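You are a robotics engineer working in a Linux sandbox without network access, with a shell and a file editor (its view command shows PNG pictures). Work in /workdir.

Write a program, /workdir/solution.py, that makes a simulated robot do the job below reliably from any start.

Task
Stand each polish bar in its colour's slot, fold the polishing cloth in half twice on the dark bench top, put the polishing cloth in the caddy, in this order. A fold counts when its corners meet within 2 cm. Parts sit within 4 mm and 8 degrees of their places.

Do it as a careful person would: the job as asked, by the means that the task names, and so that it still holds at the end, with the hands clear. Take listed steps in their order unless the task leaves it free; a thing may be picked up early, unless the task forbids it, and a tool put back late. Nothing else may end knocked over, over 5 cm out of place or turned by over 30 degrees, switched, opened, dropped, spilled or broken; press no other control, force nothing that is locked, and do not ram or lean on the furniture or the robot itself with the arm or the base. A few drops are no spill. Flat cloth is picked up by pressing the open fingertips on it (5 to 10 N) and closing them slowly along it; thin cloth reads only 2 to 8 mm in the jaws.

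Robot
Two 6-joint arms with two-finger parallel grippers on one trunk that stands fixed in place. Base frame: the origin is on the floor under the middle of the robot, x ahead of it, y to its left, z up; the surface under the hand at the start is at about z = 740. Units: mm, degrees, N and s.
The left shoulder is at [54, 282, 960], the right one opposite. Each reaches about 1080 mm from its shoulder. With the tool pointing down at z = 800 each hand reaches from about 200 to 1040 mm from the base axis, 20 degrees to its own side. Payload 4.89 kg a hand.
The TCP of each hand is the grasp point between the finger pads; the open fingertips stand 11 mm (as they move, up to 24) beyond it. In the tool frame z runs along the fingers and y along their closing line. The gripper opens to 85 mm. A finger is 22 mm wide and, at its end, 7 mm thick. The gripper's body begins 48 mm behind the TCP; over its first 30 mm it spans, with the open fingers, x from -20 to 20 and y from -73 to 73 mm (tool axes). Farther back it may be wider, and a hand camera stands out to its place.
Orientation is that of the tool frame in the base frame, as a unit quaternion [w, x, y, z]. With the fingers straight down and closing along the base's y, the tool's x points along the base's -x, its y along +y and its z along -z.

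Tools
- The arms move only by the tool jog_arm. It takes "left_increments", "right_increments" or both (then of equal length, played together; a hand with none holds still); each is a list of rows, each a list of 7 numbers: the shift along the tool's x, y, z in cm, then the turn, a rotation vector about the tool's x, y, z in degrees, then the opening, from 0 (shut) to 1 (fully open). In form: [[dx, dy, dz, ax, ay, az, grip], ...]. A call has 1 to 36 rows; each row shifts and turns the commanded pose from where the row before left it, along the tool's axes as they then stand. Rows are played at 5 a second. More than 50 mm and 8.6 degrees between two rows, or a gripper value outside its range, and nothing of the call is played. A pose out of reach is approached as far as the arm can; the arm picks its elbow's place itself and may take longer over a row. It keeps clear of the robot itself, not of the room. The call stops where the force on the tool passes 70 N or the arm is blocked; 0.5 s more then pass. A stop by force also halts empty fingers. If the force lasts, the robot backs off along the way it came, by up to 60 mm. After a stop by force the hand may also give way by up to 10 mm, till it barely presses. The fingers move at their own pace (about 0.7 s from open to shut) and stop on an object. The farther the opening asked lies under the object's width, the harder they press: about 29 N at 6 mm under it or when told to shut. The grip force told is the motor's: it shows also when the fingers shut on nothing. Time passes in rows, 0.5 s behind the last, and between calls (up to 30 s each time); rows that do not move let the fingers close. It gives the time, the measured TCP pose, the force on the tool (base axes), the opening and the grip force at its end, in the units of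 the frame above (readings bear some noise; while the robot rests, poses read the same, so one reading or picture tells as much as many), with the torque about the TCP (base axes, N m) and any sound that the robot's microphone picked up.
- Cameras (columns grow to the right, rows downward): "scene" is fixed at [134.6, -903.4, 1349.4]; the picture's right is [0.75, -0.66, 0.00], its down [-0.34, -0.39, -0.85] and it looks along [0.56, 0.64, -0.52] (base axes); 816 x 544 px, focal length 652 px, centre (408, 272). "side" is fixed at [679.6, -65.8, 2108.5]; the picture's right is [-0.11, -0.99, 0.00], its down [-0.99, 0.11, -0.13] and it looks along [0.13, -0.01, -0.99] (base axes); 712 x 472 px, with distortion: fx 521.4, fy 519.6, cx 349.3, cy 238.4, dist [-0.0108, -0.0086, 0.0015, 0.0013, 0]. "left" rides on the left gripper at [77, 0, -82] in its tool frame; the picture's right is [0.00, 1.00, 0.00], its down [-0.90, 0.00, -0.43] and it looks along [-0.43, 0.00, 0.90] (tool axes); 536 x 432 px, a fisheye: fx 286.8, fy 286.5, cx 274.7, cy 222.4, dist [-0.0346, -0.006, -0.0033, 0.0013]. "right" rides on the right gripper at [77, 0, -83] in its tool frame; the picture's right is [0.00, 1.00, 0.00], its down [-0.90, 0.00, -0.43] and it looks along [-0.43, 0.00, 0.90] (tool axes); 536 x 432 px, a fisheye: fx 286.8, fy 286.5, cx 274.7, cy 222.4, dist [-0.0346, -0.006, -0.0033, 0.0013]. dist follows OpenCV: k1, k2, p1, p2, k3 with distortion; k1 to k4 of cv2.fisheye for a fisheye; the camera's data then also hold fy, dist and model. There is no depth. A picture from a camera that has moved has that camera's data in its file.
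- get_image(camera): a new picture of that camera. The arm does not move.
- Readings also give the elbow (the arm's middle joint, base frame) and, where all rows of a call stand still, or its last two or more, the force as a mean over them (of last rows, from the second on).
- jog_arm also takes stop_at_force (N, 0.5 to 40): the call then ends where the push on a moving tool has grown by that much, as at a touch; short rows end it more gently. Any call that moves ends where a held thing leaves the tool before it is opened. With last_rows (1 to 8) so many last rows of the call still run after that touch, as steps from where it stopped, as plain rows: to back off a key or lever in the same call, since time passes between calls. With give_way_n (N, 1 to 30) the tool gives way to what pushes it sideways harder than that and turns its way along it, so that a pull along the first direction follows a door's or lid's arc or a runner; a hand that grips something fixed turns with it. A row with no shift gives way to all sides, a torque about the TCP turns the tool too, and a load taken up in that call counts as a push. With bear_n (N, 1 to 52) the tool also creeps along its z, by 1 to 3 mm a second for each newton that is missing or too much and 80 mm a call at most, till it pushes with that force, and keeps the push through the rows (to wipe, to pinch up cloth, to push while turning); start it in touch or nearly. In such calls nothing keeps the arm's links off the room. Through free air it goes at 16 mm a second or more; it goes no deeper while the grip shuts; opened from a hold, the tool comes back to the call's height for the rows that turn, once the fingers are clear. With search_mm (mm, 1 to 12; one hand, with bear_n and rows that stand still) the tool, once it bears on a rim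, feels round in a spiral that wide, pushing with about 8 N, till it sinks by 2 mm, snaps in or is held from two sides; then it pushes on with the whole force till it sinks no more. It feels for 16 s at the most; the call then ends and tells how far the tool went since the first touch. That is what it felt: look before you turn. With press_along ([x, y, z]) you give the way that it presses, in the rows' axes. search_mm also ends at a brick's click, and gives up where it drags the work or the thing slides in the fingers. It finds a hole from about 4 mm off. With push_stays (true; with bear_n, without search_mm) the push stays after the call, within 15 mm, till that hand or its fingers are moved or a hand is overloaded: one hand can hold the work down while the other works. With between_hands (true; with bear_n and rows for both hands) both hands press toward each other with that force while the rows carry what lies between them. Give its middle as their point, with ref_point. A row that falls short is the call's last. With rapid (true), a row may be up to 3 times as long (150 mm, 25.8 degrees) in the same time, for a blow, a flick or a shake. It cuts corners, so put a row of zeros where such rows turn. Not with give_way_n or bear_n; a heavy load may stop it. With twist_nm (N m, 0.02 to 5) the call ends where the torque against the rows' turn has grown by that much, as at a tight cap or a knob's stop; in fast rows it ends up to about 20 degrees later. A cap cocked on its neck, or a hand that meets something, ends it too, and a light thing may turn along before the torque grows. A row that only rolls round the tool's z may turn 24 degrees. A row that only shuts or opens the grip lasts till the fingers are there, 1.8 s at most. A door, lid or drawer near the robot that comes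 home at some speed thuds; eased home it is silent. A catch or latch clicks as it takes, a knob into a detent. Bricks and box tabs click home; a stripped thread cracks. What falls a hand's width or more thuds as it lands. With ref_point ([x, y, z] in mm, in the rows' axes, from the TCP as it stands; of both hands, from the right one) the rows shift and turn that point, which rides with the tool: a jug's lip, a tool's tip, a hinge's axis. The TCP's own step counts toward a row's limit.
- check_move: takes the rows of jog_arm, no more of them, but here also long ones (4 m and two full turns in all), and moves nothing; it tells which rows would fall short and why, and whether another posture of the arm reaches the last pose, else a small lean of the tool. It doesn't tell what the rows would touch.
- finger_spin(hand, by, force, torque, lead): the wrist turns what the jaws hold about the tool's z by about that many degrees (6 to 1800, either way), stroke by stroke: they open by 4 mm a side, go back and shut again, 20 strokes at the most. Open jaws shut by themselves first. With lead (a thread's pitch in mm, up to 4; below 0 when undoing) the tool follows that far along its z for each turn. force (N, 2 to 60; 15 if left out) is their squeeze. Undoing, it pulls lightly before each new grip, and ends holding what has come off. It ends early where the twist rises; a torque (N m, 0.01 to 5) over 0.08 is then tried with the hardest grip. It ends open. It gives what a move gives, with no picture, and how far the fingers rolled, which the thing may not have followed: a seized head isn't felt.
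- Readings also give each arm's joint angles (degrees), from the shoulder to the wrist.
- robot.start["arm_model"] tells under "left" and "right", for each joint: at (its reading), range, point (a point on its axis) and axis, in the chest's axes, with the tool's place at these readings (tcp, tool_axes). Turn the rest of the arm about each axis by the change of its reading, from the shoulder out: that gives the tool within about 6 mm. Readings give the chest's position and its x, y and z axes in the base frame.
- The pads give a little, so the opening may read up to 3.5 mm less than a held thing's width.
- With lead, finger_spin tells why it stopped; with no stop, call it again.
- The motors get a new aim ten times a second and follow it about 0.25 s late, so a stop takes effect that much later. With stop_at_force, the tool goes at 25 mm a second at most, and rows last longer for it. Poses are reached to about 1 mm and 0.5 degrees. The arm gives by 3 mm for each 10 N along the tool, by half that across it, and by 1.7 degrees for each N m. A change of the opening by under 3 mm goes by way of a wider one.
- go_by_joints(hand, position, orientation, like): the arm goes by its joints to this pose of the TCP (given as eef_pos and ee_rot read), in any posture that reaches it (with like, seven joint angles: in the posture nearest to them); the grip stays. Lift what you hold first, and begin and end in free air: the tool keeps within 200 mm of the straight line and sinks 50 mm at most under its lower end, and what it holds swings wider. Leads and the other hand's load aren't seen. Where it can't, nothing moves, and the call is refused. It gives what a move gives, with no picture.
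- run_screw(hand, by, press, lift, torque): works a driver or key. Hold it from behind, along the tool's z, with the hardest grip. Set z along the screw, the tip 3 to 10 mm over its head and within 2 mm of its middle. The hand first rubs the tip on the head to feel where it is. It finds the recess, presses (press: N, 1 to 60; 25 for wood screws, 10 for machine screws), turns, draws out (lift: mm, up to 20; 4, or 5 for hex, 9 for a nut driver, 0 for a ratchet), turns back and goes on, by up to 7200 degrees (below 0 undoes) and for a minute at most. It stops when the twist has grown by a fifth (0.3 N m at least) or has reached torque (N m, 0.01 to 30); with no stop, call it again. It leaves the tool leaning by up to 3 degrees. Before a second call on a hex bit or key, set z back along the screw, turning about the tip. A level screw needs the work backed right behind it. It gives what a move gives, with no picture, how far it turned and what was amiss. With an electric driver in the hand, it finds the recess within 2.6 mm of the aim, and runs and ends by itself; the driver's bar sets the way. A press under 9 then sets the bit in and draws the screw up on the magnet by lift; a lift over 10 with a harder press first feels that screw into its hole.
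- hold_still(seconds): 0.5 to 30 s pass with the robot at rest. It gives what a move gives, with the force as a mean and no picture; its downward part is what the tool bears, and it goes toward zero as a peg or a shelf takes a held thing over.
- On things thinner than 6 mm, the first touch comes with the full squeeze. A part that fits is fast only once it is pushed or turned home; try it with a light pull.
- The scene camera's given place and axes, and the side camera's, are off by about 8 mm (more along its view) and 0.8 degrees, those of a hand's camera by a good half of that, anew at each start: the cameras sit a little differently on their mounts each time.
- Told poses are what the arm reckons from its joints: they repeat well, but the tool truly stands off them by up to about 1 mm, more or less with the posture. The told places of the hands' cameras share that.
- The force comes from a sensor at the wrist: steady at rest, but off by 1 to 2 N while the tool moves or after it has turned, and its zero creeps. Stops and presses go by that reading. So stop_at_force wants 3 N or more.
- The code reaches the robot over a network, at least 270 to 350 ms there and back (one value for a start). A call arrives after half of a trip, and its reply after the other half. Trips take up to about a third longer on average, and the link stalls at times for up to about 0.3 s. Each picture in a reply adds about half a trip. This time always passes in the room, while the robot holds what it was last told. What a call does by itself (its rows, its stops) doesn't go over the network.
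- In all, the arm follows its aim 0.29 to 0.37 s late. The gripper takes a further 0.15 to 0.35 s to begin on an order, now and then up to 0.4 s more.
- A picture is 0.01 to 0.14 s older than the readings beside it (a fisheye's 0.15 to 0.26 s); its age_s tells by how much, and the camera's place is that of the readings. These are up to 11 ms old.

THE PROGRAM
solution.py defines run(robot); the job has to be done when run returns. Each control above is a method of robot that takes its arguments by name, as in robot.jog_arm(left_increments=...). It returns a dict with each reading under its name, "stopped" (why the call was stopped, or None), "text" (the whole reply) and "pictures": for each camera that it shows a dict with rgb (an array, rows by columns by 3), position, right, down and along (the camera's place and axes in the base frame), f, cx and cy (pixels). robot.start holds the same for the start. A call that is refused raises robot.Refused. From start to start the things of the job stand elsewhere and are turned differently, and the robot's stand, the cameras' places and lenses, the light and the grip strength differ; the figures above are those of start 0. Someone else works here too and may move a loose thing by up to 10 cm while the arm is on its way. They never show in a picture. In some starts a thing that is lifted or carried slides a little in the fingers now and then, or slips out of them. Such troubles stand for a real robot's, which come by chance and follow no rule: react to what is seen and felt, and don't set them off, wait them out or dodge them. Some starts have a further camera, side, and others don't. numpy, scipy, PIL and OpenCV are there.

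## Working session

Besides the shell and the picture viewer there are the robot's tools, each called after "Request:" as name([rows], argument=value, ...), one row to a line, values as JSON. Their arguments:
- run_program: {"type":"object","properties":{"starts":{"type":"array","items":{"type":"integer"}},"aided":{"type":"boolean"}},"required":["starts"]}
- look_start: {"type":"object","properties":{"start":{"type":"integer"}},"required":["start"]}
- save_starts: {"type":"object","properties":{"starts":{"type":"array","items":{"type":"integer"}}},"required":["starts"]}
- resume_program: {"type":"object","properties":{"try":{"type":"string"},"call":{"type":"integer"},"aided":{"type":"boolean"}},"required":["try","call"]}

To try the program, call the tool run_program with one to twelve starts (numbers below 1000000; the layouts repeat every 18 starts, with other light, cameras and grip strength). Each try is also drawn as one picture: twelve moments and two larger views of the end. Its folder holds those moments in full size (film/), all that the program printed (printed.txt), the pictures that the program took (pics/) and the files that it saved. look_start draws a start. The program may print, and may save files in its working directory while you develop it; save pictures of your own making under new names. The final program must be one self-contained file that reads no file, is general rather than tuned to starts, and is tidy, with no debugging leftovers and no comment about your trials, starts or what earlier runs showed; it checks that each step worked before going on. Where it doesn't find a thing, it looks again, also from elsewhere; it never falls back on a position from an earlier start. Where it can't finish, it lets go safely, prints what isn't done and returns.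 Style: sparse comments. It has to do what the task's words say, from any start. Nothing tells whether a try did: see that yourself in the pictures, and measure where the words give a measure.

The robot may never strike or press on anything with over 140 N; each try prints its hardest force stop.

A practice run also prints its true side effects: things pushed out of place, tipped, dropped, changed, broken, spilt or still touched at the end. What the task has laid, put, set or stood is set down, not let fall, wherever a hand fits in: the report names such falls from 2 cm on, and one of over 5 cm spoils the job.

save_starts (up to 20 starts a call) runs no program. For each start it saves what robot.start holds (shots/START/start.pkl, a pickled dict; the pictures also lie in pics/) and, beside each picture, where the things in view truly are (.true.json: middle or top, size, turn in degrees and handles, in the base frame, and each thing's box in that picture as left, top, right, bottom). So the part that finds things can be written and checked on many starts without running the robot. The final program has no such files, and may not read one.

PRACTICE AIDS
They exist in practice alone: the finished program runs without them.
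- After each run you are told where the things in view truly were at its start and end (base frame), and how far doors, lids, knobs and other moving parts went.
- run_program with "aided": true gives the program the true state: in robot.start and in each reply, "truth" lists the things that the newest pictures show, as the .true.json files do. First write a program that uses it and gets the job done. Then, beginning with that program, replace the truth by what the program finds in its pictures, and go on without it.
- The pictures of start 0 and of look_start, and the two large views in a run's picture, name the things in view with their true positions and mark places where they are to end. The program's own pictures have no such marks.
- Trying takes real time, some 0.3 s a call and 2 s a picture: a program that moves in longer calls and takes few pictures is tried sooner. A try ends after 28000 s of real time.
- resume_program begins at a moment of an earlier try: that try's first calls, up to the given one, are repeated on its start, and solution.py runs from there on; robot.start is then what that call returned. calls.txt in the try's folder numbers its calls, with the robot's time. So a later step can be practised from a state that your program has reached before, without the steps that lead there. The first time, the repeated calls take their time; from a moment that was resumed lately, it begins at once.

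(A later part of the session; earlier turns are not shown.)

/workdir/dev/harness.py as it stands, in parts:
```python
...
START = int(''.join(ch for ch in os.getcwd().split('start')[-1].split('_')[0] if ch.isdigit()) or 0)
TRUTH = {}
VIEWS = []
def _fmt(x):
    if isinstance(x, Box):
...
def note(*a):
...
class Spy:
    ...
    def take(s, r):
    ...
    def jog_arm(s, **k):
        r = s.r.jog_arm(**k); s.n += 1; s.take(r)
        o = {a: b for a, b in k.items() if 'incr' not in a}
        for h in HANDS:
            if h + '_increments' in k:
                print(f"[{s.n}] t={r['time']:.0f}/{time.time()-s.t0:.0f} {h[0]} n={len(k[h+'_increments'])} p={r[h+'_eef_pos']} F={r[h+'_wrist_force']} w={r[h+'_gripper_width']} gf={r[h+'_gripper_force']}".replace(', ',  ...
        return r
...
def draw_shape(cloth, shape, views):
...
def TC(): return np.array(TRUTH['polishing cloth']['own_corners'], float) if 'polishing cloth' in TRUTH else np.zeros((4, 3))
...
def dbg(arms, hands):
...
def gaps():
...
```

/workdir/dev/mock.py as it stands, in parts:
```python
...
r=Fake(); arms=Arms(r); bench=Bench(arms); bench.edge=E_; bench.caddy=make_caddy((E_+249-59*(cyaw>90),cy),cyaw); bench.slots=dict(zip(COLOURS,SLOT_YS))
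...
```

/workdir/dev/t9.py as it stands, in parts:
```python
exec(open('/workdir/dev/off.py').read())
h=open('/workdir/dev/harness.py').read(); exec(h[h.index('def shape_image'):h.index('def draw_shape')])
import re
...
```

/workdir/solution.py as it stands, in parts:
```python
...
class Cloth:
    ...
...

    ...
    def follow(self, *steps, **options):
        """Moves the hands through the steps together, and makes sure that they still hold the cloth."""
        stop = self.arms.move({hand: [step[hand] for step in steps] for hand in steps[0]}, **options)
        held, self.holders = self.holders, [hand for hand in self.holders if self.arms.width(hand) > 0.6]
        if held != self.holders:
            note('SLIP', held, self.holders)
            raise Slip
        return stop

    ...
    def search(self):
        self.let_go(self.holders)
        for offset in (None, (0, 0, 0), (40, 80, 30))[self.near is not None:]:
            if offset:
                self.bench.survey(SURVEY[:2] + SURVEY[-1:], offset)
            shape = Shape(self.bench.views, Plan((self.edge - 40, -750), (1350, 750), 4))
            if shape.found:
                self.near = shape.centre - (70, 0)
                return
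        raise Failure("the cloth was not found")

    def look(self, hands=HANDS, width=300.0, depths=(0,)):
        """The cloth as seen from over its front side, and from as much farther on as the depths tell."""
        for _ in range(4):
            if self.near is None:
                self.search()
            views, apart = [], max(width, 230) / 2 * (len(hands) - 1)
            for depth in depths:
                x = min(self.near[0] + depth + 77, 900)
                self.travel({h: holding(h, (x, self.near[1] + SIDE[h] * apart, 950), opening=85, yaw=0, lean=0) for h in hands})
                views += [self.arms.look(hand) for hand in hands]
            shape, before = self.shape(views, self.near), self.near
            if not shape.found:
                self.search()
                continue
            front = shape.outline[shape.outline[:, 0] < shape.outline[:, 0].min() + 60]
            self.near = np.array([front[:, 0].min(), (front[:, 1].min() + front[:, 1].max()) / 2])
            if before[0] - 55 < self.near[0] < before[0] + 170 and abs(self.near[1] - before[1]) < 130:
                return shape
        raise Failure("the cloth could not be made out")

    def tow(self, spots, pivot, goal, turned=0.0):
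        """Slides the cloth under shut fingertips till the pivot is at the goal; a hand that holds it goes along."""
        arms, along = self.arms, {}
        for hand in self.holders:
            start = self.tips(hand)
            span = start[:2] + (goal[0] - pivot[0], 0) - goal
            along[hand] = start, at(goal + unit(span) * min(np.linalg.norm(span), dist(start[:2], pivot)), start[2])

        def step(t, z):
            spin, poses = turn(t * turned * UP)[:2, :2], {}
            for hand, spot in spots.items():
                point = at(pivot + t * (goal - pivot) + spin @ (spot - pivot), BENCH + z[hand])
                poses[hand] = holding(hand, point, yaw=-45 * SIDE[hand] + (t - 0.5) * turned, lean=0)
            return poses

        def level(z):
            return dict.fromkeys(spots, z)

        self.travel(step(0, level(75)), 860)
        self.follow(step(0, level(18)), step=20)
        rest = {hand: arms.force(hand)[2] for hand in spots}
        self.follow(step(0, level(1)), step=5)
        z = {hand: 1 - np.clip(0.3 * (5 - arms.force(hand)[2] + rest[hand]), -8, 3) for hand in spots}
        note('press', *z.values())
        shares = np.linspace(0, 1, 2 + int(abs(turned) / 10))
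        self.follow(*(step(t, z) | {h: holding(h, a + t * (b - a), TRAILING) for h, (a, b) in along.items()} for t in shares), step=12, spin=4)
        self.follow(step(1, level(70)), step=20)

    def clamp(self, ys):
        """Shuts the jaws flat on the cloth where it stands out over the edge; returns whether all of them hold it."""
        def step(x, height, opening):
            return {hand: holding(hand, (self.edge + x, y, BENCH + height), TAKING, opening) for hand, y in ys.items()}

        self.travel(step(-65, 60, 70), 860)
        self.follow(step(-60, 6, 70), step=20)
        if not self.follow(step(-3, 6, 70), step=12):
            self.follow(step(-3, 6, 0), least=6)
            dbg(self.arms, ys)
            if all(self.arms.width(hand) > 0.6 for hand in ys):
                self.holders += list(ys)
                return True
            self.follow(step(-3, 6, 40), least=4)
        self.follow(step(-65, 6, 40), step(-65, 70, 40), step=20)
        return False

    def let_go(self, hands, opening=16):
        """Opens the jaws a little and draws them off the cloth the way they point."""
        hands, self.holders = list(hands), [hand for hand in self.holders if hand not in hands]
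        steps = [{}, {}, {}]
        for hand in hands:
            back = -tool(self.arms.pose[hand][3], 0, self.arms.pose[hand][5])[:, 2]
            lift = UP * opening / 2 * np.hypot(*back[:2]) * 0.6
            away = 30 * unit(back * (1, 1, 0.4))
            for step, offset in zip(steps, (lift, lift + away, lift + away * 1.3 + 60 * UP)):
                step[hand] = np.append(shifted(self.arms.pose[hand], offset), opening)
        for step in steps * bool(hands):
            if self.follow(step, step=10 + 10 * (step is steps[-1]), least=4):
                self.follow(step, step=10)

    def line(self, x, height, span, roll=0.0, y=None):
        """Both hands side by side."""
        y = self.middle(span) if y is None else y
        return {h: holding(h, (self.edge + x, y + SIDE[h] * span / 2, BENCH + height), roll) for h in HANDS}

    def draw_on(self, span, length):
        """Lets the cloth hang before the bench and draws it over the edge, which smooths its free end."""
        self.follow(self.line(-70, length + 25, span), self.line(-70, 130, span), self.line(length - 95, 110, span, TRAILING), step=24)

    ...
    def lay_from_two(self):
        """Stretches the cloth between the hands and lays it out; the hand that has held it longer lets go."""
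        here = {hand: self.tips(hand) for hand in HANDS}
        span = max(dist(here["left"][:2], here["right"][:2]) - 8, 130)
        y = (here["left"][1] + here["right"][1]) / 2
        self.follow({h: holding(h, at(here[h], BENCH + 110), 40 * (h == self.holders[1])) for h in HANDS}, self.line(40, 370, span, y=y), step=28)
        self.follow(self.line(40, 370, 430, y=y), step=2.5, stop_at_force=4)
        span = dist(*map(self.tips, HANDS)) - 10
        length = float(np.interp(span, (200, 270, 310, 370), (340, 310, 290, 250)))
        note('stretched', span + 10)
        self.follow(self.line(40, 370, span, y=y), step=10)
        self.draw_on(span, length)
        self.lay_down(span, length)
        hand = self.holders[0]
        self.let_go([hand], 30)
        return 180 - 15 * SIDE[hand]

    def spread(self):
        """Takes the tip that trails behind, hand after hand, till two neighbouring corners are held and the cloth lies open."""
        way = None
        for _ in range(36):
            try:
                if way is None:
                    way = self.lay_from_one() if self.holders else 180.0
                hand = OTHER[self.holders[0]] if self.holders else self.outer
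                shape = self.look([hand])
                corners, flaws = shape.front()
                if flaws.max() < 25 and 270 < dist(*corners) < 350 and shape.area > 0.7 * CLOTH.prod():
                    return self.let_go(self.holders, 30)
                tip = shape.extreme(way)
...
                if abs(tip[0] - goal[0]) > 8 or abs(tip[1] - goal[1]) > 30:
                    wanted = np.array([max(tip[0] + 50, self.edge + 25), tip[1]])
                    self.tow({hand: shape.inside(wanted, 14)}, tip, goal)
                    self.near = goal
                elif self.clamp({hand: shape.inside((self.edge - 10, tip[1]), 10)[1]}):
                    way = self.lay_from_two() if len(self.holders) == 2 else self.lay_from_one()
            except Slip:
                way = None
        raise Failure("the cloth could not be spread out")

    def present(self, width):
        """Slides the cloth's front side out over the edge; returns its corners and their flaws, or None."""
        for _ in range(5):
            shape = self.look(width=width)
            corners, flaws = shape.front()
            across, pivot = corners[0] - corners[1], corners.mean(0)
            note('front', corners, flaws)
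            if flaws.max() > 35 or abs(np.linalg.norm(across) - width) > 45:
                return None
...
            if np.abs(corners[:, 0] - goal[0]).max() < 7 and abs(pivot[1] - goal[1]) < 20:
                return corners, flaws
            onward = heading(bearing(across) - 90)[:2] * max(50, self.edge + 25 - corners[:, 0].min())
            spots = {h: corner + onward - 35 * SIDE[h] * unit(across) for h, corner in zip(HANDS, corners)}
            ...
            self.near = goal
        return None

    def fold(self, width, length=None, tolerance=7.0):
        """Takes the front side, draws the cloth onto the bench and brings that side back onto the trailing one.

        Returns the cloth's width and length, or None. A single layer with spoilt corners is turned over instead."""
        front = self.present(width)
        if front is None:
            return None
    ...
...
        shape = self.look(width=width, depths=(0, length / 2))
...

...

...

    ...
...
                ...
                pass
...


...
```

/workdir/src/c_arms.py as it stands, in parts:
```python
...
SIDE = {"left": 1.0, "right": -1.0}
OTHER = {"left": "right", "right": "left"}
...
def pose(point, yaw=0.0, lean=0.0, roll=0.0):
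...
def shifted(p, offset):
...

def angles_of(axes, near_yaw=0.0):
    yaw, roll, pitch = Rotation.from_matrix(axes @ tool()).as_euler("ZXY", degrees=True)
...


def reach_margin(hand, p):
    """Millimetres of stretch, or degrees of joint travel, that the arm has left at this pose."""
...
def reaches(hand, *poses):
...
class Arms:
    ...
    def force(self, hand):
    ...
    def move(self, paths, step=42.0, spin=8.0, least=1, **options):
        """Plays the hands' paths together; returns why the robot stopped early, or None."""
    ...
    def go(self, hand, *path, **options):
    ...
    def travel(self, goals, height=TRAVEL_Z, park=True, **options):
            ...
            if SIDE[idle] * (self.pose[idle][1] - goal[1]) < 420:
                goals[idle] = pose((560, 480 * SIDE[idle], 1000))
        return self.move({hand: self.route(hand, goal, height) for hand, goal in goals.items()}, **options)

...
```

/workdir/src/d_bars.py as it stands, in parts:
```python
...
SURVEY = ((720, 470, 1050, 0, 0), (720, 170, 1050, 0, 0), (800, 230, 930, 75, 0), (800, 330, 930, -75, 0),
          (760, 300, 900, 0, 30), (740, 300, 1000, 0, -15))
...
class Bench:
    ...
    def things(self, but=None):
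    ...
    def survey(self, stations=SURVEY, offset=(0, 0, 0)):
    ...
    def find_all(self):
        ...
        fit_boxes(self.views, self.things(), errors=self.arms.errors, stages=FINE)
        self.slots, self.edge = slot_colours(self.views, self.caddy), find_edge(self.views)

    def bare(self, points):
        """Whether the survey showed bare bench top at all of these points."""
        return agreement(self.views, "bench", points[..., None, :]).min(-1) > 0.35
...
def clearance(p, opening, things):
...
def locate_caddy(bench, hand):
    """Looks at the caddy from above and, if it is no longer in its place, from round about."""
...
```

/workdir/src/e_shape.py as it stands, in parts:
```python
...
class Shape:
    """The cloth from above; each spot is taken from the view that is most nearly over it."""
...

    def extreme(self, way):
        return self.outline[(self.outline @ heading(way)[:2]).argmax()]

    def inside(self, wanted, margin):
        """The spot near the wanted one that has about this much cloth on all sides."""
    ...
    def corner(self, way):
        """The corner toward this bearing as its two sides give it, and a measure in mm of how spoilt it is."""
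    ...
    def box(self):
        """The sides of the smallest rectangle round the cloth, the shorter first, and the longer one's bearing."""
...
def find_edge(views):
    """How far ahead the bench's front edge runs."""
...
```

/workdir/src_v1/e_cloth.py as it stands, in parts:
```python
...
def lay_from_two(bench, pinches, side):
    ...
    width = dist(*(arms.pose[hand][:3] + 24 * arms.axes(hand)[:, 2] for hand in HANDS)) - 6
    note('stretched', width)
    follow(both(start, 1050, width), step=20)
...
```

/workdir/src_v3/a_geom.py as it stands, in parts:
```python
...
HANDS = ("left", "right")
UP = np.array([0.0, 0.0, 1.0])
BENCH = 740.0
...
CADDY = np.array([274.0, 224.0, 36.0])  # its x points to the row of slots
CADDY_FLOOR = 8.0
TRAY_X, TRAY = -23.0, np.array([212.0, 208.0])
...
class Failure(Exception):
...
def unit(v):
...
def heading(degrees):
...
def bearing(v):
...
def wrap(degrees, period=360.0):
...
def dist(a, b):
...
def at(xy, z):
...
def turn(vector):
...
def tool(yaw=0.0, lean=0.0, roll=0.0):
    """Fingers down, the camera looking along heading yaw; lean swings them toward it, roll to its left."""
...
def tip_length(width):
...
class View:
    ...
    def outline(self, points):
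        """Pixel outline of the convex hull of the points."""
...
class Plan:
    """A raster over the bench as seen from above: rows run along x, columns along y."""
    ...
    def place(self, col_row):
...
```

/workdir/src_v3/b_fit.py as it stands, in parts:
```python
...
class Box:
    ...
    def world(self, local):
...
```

```bash
cd /workdir; cat > src/f_cloth.py <<'E'


# ---------------------------------------------------------------- handling the cloth

CLOTH = np.array([298.0, 328.0])
OVERHANG = 23.0  # the cloth is slid this far past the bench's edge, where the jaws can take it flat
TOE_IN, TAKING, LANDING, TRAILING = 15.0, 65.0, 55.0, -40.0


class Mishap(Exception):
    """The cloth has left a hand, or an arm did not get to its place."""


def holding(hand, point, roll=0.0, opening=0.0, turned=0.0, lean=TOE_IN):
    """The pose with the fingertips at this point and the camera outward, swung forward by roll or as the reach needs."""
    yaw, options = turned - 90 * SIDE[hand], []
    for tilt in range(0, max(int(70 - roll), 1), 3):
        axes = turn([0, -tilt, 0]) @ tool(yaw, lean, roll * SIDE[hand])
        options.append(np.append(pose(point - tip_length(opening) * axes[:, 2], *angles_of(axes, yaw)), opening))
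        if reach_margin(hand, options[-1]) > 3:
            break
    return max(options, key=lambda p: reach_margin(hand, p))


class Cloth:
    def __init__(self, bench):
        self.bench, self.arms, self.edge = bench, bench.arms, bench.edge
        self.holders, self.near = [], None
        self.side = -np.sign(bench.caddy.centre[1])
        self.inner, self.outer = HANDS[::-1] if self.side > 0 else HANDS

    def middle(self, span, y=0.0):
        """The place nearest to y at which two hands this far apart work clear of the caddy."""
        return self.side * max((self.side * self.bench.caddy.corners()[:, 1]).max() + 115 + span / 2, self.side * y)

    def tips(self, hand):
        return self.arms.pose[hand][:3] + tip_length(self.arms.width(hand)) * self.arms.axes(hand)[:, 2]

    def holds(self, hand):
        return 0.6 < self.arms.width(hand) < 20

    def follow(self, *steps, **options):
        """Moves the hands through the steps together, and makes sure that they still hold the cloth."""
        stop = self.arms.move({hand: [step[hand] for step in steps] for hand in steps[0]}, **options)
        held, self.holders = self.holders, list(filter(self.holds, self.holders))
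        if held != self.holders:
            note('SLIP', held, self.holders)
            raise Mishap
        return stop

    def approach(self, goals):
        self.arms.travel(goals, 860, park=not self.holders)
        if any(dist(self.arms.pose[hand][:3], goal[:3]) > 15 for hand, goal in goals.items()):
            note('SHORT', goals)
            raise Mishap

    def shape(self, views):
        x, y = max(self.near[0], self.edge), self.near[1]
        shape = Shape(views, Plan((self.edge - 80, y - 400), (x + 420, y + 400), 1.5))
        draw_shape(self, shape, views)
        return shape

    def search(self):
        self.let_go(self.holders)
        for offset in (None, (0, 0, 0), (40, 80, 30)):
            if offset:
                self.bench.survey(SURVEY[:2] + SURVEY[-1:], offset)
            shape, self.bench.views = Shape(self.bench.views, Plan((self.edge - 40, -750), (1350, 750), 4)), []
            if shape.found:
                self.near = shape.near()
                return
        raise Failure("the cloth was not found")

    def look(self, hands=HANDS, width=300.0, depths=(-0.5,)):
        """The cloth as seen from over its front side, moved on by the depths as shares of the camera's height."""
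        height, aside = (320, max(width / 2 - 60, 90)) if len(hands) > 1 else (440, -15)
        for _ in range(4):
            if self.near is None:
                self.search()
            views, before = [], self.near
            for depth in depths:
                roll = max(-40 * depth, 0)
                x, z = min(before[0] + depth * height + 1.6 * roll, 880), BENCH + height - 92
                goals = {h: holding(h, (x, before[1] + SIDE[h] * aside, z), roll, 85, lean=5) for h in hands}
                self.arms.travel(goals, park=not self.holders)
                views += [self.arms.look(hand) for hand in hands]
            shape = self.shape(views)
            self.near = shape.near() if shape.found else None
            if shape.found and abs(self.near[0] - before[0] - 25) < 100 and abs(self.near[1] - before[1]) < 70:
                return shape
        raise Failure("the cloth could not be made out")

    def tow(self, spots, pivot, goal, turned=0.0):
        """Slides the cloth under shut fingertips till the pivot is at the goal; a hand that holds it goes along."""
        arms, along = self.arms, {}
        for hand in self.holders:
            start = self.tips(hand)
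            span = start[:2] + (goal[0] - pivot[0], 0) - goal
            along[hand] = start, at(goal + unit(span) * min(np.linalg.norm(span), dist(start[:2], pivot)), start[2])

        def step(t, z):
            spin, poses = turn(t * turned * UP)[:2, :2], {}
            for hand, spot in spots.items():
                x, y = pivot + t * (goal - pivot) + spin @ (spot - pivot)
                poses[hand] = holding(hand, (max(x, self.edge + 14), y, BENCH + z[hand]), turned=(t - 0.5) * turned, lean=0)
            return poses

        def level(z):
            return dict.fromkeys(spots, z)

        self.approach(step(0, level(75)))
        self.follow(step(0, level(18)), step=20)
        rest = {hand: arms.force(hand)[2] for hand in spots}
        self.follow(step(0, level(1)), step=5)
        z = {hand: 1 - np.clip(0.3 * (5 - arms.force(hand)[2] + rest[hand]), -8, 3) for hand in spots}
        note('press', *z.values())
        self.follow(*(step(t, z) | {h: holding(h, a + t * (b - a), TRAILING) for h, (a, b) in along.items()}
                      for t in np.linspace(0, 1, 2 + int(abs(turned) / 10))), step=13, spin=4)
        self.follow(step(1, level(70)), step=24)
        self.near = self.near + goal - pivot

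    def clamp(self, ys):
        """Shuts the jaws flat on the cloth where it stands out over the edge; returns whether all of them hold it."""
        def step(x, height, opening):
            return {hand: holding(hand, (self.edge + x, y, BENCH + height), TAKING, opening) for hand, y in ys.items()}

        self.approach(step(-70, 6, 70))
        if not self.follow(step(-3, 6, 70), step=14):
            self.follow(step(-3, 6, 0), least=6)
            dbg(self.arms, ys)
            if all(map(self.holds, ys)):
                self.holders += list(ys)
                return True
            self.follow(step(-3, 6, 40), least=4)
        self.follow(step(-70, 6, 40), step=14)
        return False

    def let_go(self, hands, opening=16):
        """Opens the jaws a little and draws them off the cloth the way they point."""
        hands, self.holders = list(hands), [hand for hand in self.holders if hand not in hands]
        steps = [{}, {}, {}]
        for hand in hands:
            back = -tool(self.arms.pose[hand][3], 0, self.arms.pose[hand][5])[:, 2]
            lift, away = 0.3 * opening * np.hypot(*back[:2]) * UP, 30 * unit(back * (1, 1, 0.4))
            for step, offset in zip(steps, (lift, lift + away, lift + 1.3 * away + 60 * UP)):
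                step[hand] = np.append(shifted(self.arms.pose[hand], offset), opening)
        for step in steps * bool(hands):
            if self.follow(step, step=20, least=4):
                self.follow(step, step=10)

    def line(self, x, height, span, roll=0.0, y=None):
        """Both hands side by side."""
        y = self.middle(span) if y is None else y
        return {h: holding(h, (self.edge + x, y + SIDE[h] * span / 2, BENCH + height), roll) for h in HANDS}

    def draw_on(self, span, length, far):
        """Lets the cloth hang before the bench and draws it over the edge, which smooths its free end."""
        self.follow(self.line(-70, length + 25, span), self.line(-70, 130, span), self.line(far, 110, span, TRAILING / 2), step=26)
        self.near = np.array([self.edge + 10, self.middle(span)])

    def lay_down(self, span, far):
        self.follow(self.line(far + 45, 55, span, TRAILING), self.line(far + 70, 11, span, TRAILING), step=18)

    def lay_from_one(self):
        """Hangs the cloth over the bench and draws it out."""
        hand, = self.holders
        start, run = np.array([self.edge + 20, self.middle(300) - 90 * SIDE[hand]]), np.array([330, 240 * SIDE[hand]])
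        here = self.tips(hand)
        self.arms.travel({OTHER[hand]: parked(OTHER[hand])}, park=False)
        self.follow({hand: holding(hand, here + (10, 0, 70), 40)}, {hand: holding(hand, at(here + (50, 0, 0), BENCH + 300))},
                    *({hand: holding(hand, at(start + t * run, BENCH + 450 - 370 * t), TRAILING * t)} for t in (0, 0.33, 0.67, 1)), step=30)
        self.near = start + 0.2 * run

    def lay_from_two(self):
        """Stretches the cloth between the hands and lays it out; the hand that has held it longer lets go."""
        here = {hand: self.tips(hand) for hand in HANDS}
        span = max(dist(here["left"][:2], here["right"][:2]) - 8, 110)
        y = (here["left"][1] + here["right"][1]) / 2
        lifted = {h: holding(h, at(here[h], BENCH + 110), 40 * (h == self.holders[1])) for h in HANDS}
        self.follow(lifted, self.line(40, 370, span, y=y), step=28)
        self.follow(self.line(40, 370, 430, y=y), step=2.5, stop_at_force=4)
        span = dist(*map(self.tips, HANDS)) - 10
        length = float(np.interp(span, (200, 270, 310, 370), (340, 315, 290, 250)))
        note('stretched', span + 10)
        self.follow(self.line(40, 370, span, y=y), step=10)
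        self.draw_on(span, length, length - 95)
        self.lay_down(span, length - 95)
        self.let_go(self.holders[:1], 30)

    def spread(self):
        """Takes the tip that trails behind, hand after hand, till two neighbouring corners are held and the cloth lies open."""
        laid = not self.holders
        for _ in range(40):
            try:
                if self.holders and not laid:
                    self.lay_from_two() if len(self.holders) > 1 else self.lay_from_one()
                hand, laid = OTHER[self.holders[0]] if self.holders else self.outer, True
                shape = self.look([hand])
                corners, flaws = shape.front()
                if flaws.max() < 25 and 270 < dist(*corners) < 350 and shape.area > 0.7 * CLOTH.prod():
                    return self.let_go(self.holders, 30)
                tip = shape.extreme(180 - 10 * SIDE[hand])
                goal = np.array([self.edge - OVERHANG - 4, self.middle(0, tip[1])])
                for holder in self.holders:
                    goal[1] += SIDE[hand] * max(130 - SIDE[hand] * (goal[1] - self.tips(holder)[1]), 0)
                if abs(tip[0] - goal[0]) > 10 or abs(tip[1] - goal[1]) > 30:
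                    self.tow({hand: shape.inside((max(tip[0] + 50, self.edge + 25), tip[1]), 14)}, tip, goal)
                else:
                    laid = not self.clamp({hand: shape.inside((self.edge - 10, tip[1]), 10)[1]})
            except Mishap:
                laid = False
        raise Failure("the cloth could not be spread out")

    def present(self, width):
        """Slides the cloth's front side out over the edge; returns its corners and their flaws, or None."""
        least = np.inf
        for attempt in range(4):
            corners, flaws = self.look(width=width).front()
            across, pivot, least = corners[0] - corners[1], corners.mean(0), np.minimum(least, flaws)
            note('front', corners, flaws, TC())
            if flaws.max() > 35 or abs(np.linalg.norm(across) - width) > 45:
                return None
            goal = np.array([self.edge - OVERHANG, self.middle(width - 60, pivot[1])])
            if np.abs(corners[:, 0] - goal[0] + 2).max() < 6 + 3 * attempt and abs(pivot[1] - goal[1]) < 20:
                return corners, least
            onward = heading(bearing(across) - 90)[:2] * max(50, self.edge + 25 - corners[:, 0].min())
            spots = {h: corner + onward - 35 * SIDE[h] * unit(across) for h, corner in zip(HANDS, corners)}
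            self.tow(spots if width > 220 else {self.inner: pivot + 1.3 * onward}, pivot, goal, 90 - bearing(across))
        return None

    def fold(self, width, length=None, tolerance=np.inf):
        """Takes the front side, draws the cloth onto the bench and brings that side back onto the trailing one.

        Returns the cloth's width and length, or None. Where corners are flawed, the cloth is only turned over."""
        front = self.present(width)
        if front is None:
            return None
        corners, flaws = front
        width = dist(*corners)
        length = length or CLOTH[int(width < CLOTH.mean())]
        ys = {hand: corner[1] - SIDE[hand] * (19 + 1.3 * max(flaw - 7, 0)) for hand, corner, flaw in zip(HANDS, corners, flaws)}
        if not self.clamp(ys):
            return None
        offsets = np.array([self.tips(hand)[:2] for hand in HANDS]) - corners - (2, 0)
        note('offsets', offsets)
        span, y, run = ys["left"] - ys["right"], np.mean(list(ys.values())), length - 2 * offsets[:, 0].mean()
        self.follow(self.line(5, 45, span, 55, y), self.line(30, 130, span, 25, y), self.line(30, length, span), step=26)
        self.draw_on(span, length, length - 48)
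        self.follow(self.line(48 + run / 2, 10 + 0.4 * run, span), step=20)
        shape = self.shape([self.arms.look(hand) for hand in HANDS])
        if not shape.found:
            raise Mishap
        ends, end_flaws = shape.front()
        note('ends', ends, end_flaws, width, dist(*ends), TC())
        if max(*flaws, *end_flaws, abs(dist(*ends) - width) / 2) > tolerance:
            self.lay_down(span, length - 55)
            self.let_go(HANDS, 30)
            return None
        goals = (ends + offsets).mean(0) + np.outer((1, -1), unit(np.subtract(*(ends + offsets)))) * span / 2
        self.follow(*({h: holding(h, at(goal + (ahead * run, 0), BENCH + 11 + rise * run), roll) for h, goal in zip(HANDS, goals)}
                      for ahead, rise, roll in ((0.45, 0.39, 5), (0.3, 0.31, 30), (0.12, 0.15, 50), (0, 0, LANDING))), step=14)
        dbg(self.arms, HANDS)
        self.let_go(HANDS)
        self.near = ends.mean(0)
        return width, length

    def check_fold(self, width, length):
        """The cloth's shape if it lies halved with no layer standing out, else None."""
        shape = self.look(width=width, depths=(0, length / 640))
        sides, wanted = np.array(shape.box()[0]), np.sort([width, length / 2])
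        note('CHECK', sides, wanted, shape.area / sides.prod(), gaps(), TC())
        return shape if (np.abs(sides - wanted + 3) < 15).all() and shape.area > 0.88 * sides.prod() else None

    def turn_strip(self, shape):
        """Turns the once folded cloth end on."""
        skew = wrap(shape.box()[1] - 90, 180)
        spots = {hand: shape.centre + 122 * SIDE[hand] * heading(90 + skew)[:2] for hand in HANDS}
        goal = np.array([self.edge + 165, self.middle(180)])
        self.tow(spots, shape.centre, goal, -90 * self.side - skew)
        self.near = goal - (165, 0)

    def put_away(self, width, length):
        """Takes the folded cloth beside its corners and lays it out in the tray; returns whether it got there."""
        bench, hand = self.bench, self.inner
        locate_caddy(bench, hand)
        front = self.present(width)
        if front is None or not self.clamp({hand: front[0][HANDS.index(self.outer), 1] - 40 * self.side}):
            return False
        here, tray = self.tips(hand), bench.caddy.world([TRAY_X, 0, CADDY_FLOOR - CADDY[2] / 2])
        offset, free = at(front[0].mean(0) + (length / 2, 0) - here[:2], 0), length - OVERHANG

        def over(way, ahead, height, roll):
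            return holding(hand, tray - turn(way * UP) @ offset + ahead * heading(way) + height * UP, roll, turned=way)

        def ease(way):
            poses = over(way, 0, 18, 26), over(way, free - 10, free + 100, 0)
            return min(clearance(poses[0], 16, bench.things()), 10) - abs(way) / 45 - 50 * (not reaches(hand, *poses))

        way = max(wrap(bench.caddy.yaw + 90 * np.arange(4)), key=ease)
        note('way', way, ease(way))
        self.follow(*({hand: holding(hand, here + (x, 0, z), roll)} for x, z, roll in ((8, 40, 55), (35, 125, 25), (70, free + 105, 0))),
                    {hand: over(way, free - 10, free + 100, 0)}, {hand: over(way, free - 10, free + 20, 0)}, step=22)
        dbg(self.arms, [hand])
        self.follow(*({hand: over(way, ahead * free, 9 + rise * free, roll)}
                      for ahead, rise, roll in ((0.7, 0.85, 10), (0.3, 0.45, 22), (0.08, 0.15, 26))), step=12)
        self.follow({hand: over(way, 0, 10, 26)}, step=5, stop_at_force=6)
        dbg(self.arms, [hand])
        self.let_go([hand], 18)
        self.arms.look(hand); note('IN TRAY', TC(), gaps())
        spot = tray + turn(way * UP) @ (14 - length / 2, self.side * (width / 2 - 16), 0)
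        for z, step in ((70, 20), (22, 15), (3, 5), (100, 20)):
            self.follow({hand: holding(hand, at(spot, tray[2] + z), turned=way, lean=0)}, step=step)
        self.arms.look(hand); note('PATTED', TC(), gaps())
        return True

    def pack(self):
        for attempt in range(9):
            self.spread()
            note('OPEN', self.arms.robot.n, TC())
            try:
                size = self.fold(CLOTH.mean(), tolerance=11 + attempt)
                shape = size and self.check_fold(*size)
                if shape:
                    note('FOLD1', self.arms.robot.n)
                    self.turn_strip(shape)
                    size = self.fold(*shape.box()[0])
                    shape = size and self.check_fold(*size)
                    note('FOLD2', self.arms.robot.n, bool(shape))
                    if shape and self.put_away(size[0], size[1] / 2 - 4):
                        return
            except Mishap:
                pass
        raise Failure("the cloth could not be folded")
E
python3 - <<'E'
p='/workdir/src/e_shape.py'; s=open(p).read()
s=s.replace('''    def extreme(self, way):''','''    def near(self):
        """The middle of the side nearest the robot."""
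        front = self.outline[self.outline[:, 0] < self.outline[:, 0].min() + 110]
        return np.array([front[:, 0].min(), (front[:, 1].min() + front[:, 1].max()) / 2])

    def extreme(self, way):''')
open(p,'w').write(s)
p='/workdir/src/c_arms.py'; s=open(p).read()
s=s.replace("goals[idle] = pose((560, 480 * SIDE[idle], 1000))","goals[idle] = parked(idle, self.pose[idle][3])")
s=s.replace('''def angles_of(''','''def parked(hand, yaw):
    return pose((560, 480 * SIDE[hand], 1000), np.clip(yaw, -90, 90))


def angles_of(''')
open(p,'w').write(s)
p='/workdir/src/f_cloth.py'; s=open(p).read()
s=s.replace("parked(OTHER[hand])","parked(OTHER[hand], 90 * SIDE[hand])")
open(p,'w').write(s)
p='/workdir/src/d_bars.py'; s=open(p).read()
s=s.replace("find_edge(self.views)\n","find_edge(self.views)\n        for view in self.views:\n            view._maps.clear()\n")
open(p,'w').write(s)
p='/workdir/dev/harness.py'; s=open(p).read()
s=s.replace("        r = s.r.jog_arm(**k); s.n += 1; s.take(r)\n","        if time.time() - s.t0 > LIMIT: raise RuntimeError('dev limit')\n        r = s.r.jog_arm(**k); s.n += 1; s.take(r)\n").replace("TRUTH = {}\n","TRUTH = {}\nLIMIT = 2400\n",1)
open(p,'w').write(s)
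E
python3 dev/mock.py 595 -270 0 2>&1 | cut -c1-150 | grep -v " [0-9][0-9] $" | head -90;  python3 dev/mock.py 595 -212 180 2>&1 | cut -c1-150 | tail -22
```

```text
   SHAPE 15 14910.75 [[802.0, 279.6], [802.0, 279.6]] [18.1, 18.1]
  # press -0.5
   SHAPE 14 14947.875 [[564.7, 279.6], [564.7, 279.6]] [18.4, 18.4]
8 l 13 [511, 284, 752, -90, 15, 65] 70 margin -110 !!!!!
13 l 21 [945, 263, 843, -90, 15, -1] 0 margin 6 
   SHAPE 13 14914.125 [[662.7, 57.0], [662.7, 57.0]] [17.2, 17.2]
  # press -0.5
18 l 9 [855, 263, 842, -90, 15, -19] 0 margin 6 
   SHAPE 12 14958.0 [[565.5, 57.3], [565.5, 57.3]] [16.8, 16.8]
  # stretched 326.8
28 l 8 [864, 280, 772, -90, 15, -22] 0 margin 4 
28 r 8 [859, -49, 774, 90, 15, 10] 0 margin 5 
29 l 4 [864, 280, 776, -90, 15, -22] 30 margin 4 
30 l 4 [885, 280, 797, -90, 15, -22] 30 margin -20 !!!!!
31 l 4 [892, 280, 863, -90, 15, -22] 30 margin -36 !!!!!
32 l 15 [413, 101, 1098, -90, 5, 20] 85 margin -17 !!!!!
   SHAPE 11 101017.125 [[603.5, 271.3], [603.5, -59.6]] [1.1, 2.6]
34 r 4 [872, -49, 803, 90, 15, 10] 30 margin -1 !!!!!
35 r 4 [875, -49, 871, 90, 15, 10] 30 margin -15 !!!!!
36 r 13 [472, 9, 978, 90, 5, -20] 85 margin -7 !!!!!
   SHAPE 10 100220.625 [[603.5, 271.3], [603.5, -57.6]] [2.2, 1.7]
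  # front [[603.5, 271.3], [603.5, -57.6]] [2.2, 1.7] 
  # press -0.5 -0.5
   SHAPE 9 100170.0 [[570.5, 272.3], [570.5, -57.7]] [3.0, 1.7]
  # front [[570.5, 272.3], [570.5, -57.7]] [3.0, 1.7] 
43 l 13 [511, 257, 752, -90, 15, 65] 70 margin -186 !!!!!
  # offsets [[19.5, -19.0], [19.5, 19.0]]
47 l 25 [853, 255, 872, -90, 15, -20] 0 margin 7 
47 r 25 [849, -49, 873, 90, 15, 11] 0 margin 5 
   SHAPE 8 46001.25 [[614.0, 271.5], [614.0, -57.0]] [1.5, 0.8]
  # ends [[614.0, 271.5], [614.0, -57.0]] [1.5, 0.8] 330.0 328.5 
   SHAPE 7 48619.125 [[614.0, 271.6], [614.0, -57.9]] [1.3, 2.0]
  # CHECK [148.5, 331.5] [149.0, 330.0] 1.0  
  # FOLD1 54
  # press -0.5 -0.5
58 l 31 [882, 47, 764, -135, 0, 0] 0 margin 6 
59 l 3 [881, 47, 834, -135, -2, 2] 0 margin 9 
60 l 15 [463, 138, 978, -90, 5, 20] 85 margin 2 
   SHAPE 6 49479.75 [[593.9, 121.0], [594.4, -26.8]] [1.2, 1.0]
  # front [[593.9, 121.0], [594.4, -26.8]] [1.2, 1.0] 
  # press -0.5
   SHAPE 5 49761.0 [[570.5, 120.9], [570.5, -27.0]] [1.6, 2.0]
  # front [[570.5, 120.9], [570.5, -27.0]] [1.6, 2.0] 
  # offsets [[19.5, -19.0], [19.5, 19.0]]
71 l 27 [881, 73, 873, -90, 15, -5] 0 margin 8 
   SHAPE 4 23785.875 [[614.0, 85.9], [614.0, -61.1]] [1.6, 0.8]
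  # ends [[614.0, 85.9], [614.0, -61.1]] [1.6, 0.8] 147.8 147.0 
   SHAPE 3 24005.25 [[614.0, 87.0], [614.0, -62.1]] [2.4, 1.7]
  # CHECK [148.5, 162.0] [147.8, 165.7] 1.0  
  # FOLD2 78 True
   SHAPE 2 24283.125 [[614.0, 86.2], [614.0, -62.0]] [1.6, 1.4]
  # front [[614.0, 86.2], [614.0, -62.0]] [1.6, 1.4] 
  # press -0.5
   SHAPE 1 24258.375 [[570.5, 85.9], [570.5, -62.8]] [1.6, 2.8]
  # front [[570.5, 85.9], [570.5, -62.8]] [1.6, 2.8] 
  # way 0.0 10.0
Traceback (most recent call last):
  File "/workdir/dev/mock.py", line 44, in <module>
    t=time.process_time(); c.pack(); print(time.process_time()-t)
                           ~~~~~~^^
  File "src", line 1415, in pack
  File "src", line 1395, in put_away
  File "src", line 613, in look
  File "/workdir/dev/mock.py", line 31, in get_image
    v=View(camera,pic,p,R,85,np.zeros(6)); t=np.linspace(0,1,30)[:,None]; Q=np.array(s.script[0],float)
                                                                                     ~~~~~~~~^^^
IndexError: list index out of range
86 r 13 [511, 100, 752, 90, 15, -65] 70 margin 37 
87 r 5 [578, 100, 752, 90, 15, -65] 70 margin 38 
88 r 6 [571, 98, 756, 90, 15, -65] 0 margin 41 
  # way -90.0 8.0
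89 r 19 [708, -2, 1012, 66, 15, 0] 0 margin 43 
90 r 18 [836, -281, 930, 0, 15, 0] 0 margin 55 
91 r 17 [836, -154, 799, 0, 15, -26] 0 margin 36 
92 r 5 [836, -142, 779, 0, 15, -26] 0 margin 36 
93 r 4 [836, -142, 781, 0, 15, -26] 18 margin 36 
94 r 4 [836, -119, 800, 0, 15, -26] 18 margin 36 
95 r 4 [836, -112, 866, 0, 15, -26] 18 margin 36 
Traceback (most recent call last):
  File "/workdir/dev/mock.py", line 44, in <module>
    t=time.process_time(); c.pack(); print(time.process_time()-t)
                           ~~~~~~^^
  File "src", line 1415, in pack
  File "src", line 1395, in put_away
  File "src", line 613, in look
  File "/workdir/dev/mock.py", line 31, in get_image
    v=View(camera,pic,p,R,85,np.zeros(6)); t=np.linspace(0,1,30)[:,None]; Q=np.array(s.script[0],float)
                                                                                     ~~~~~~~~^^^
IndexError: list index out of range
```

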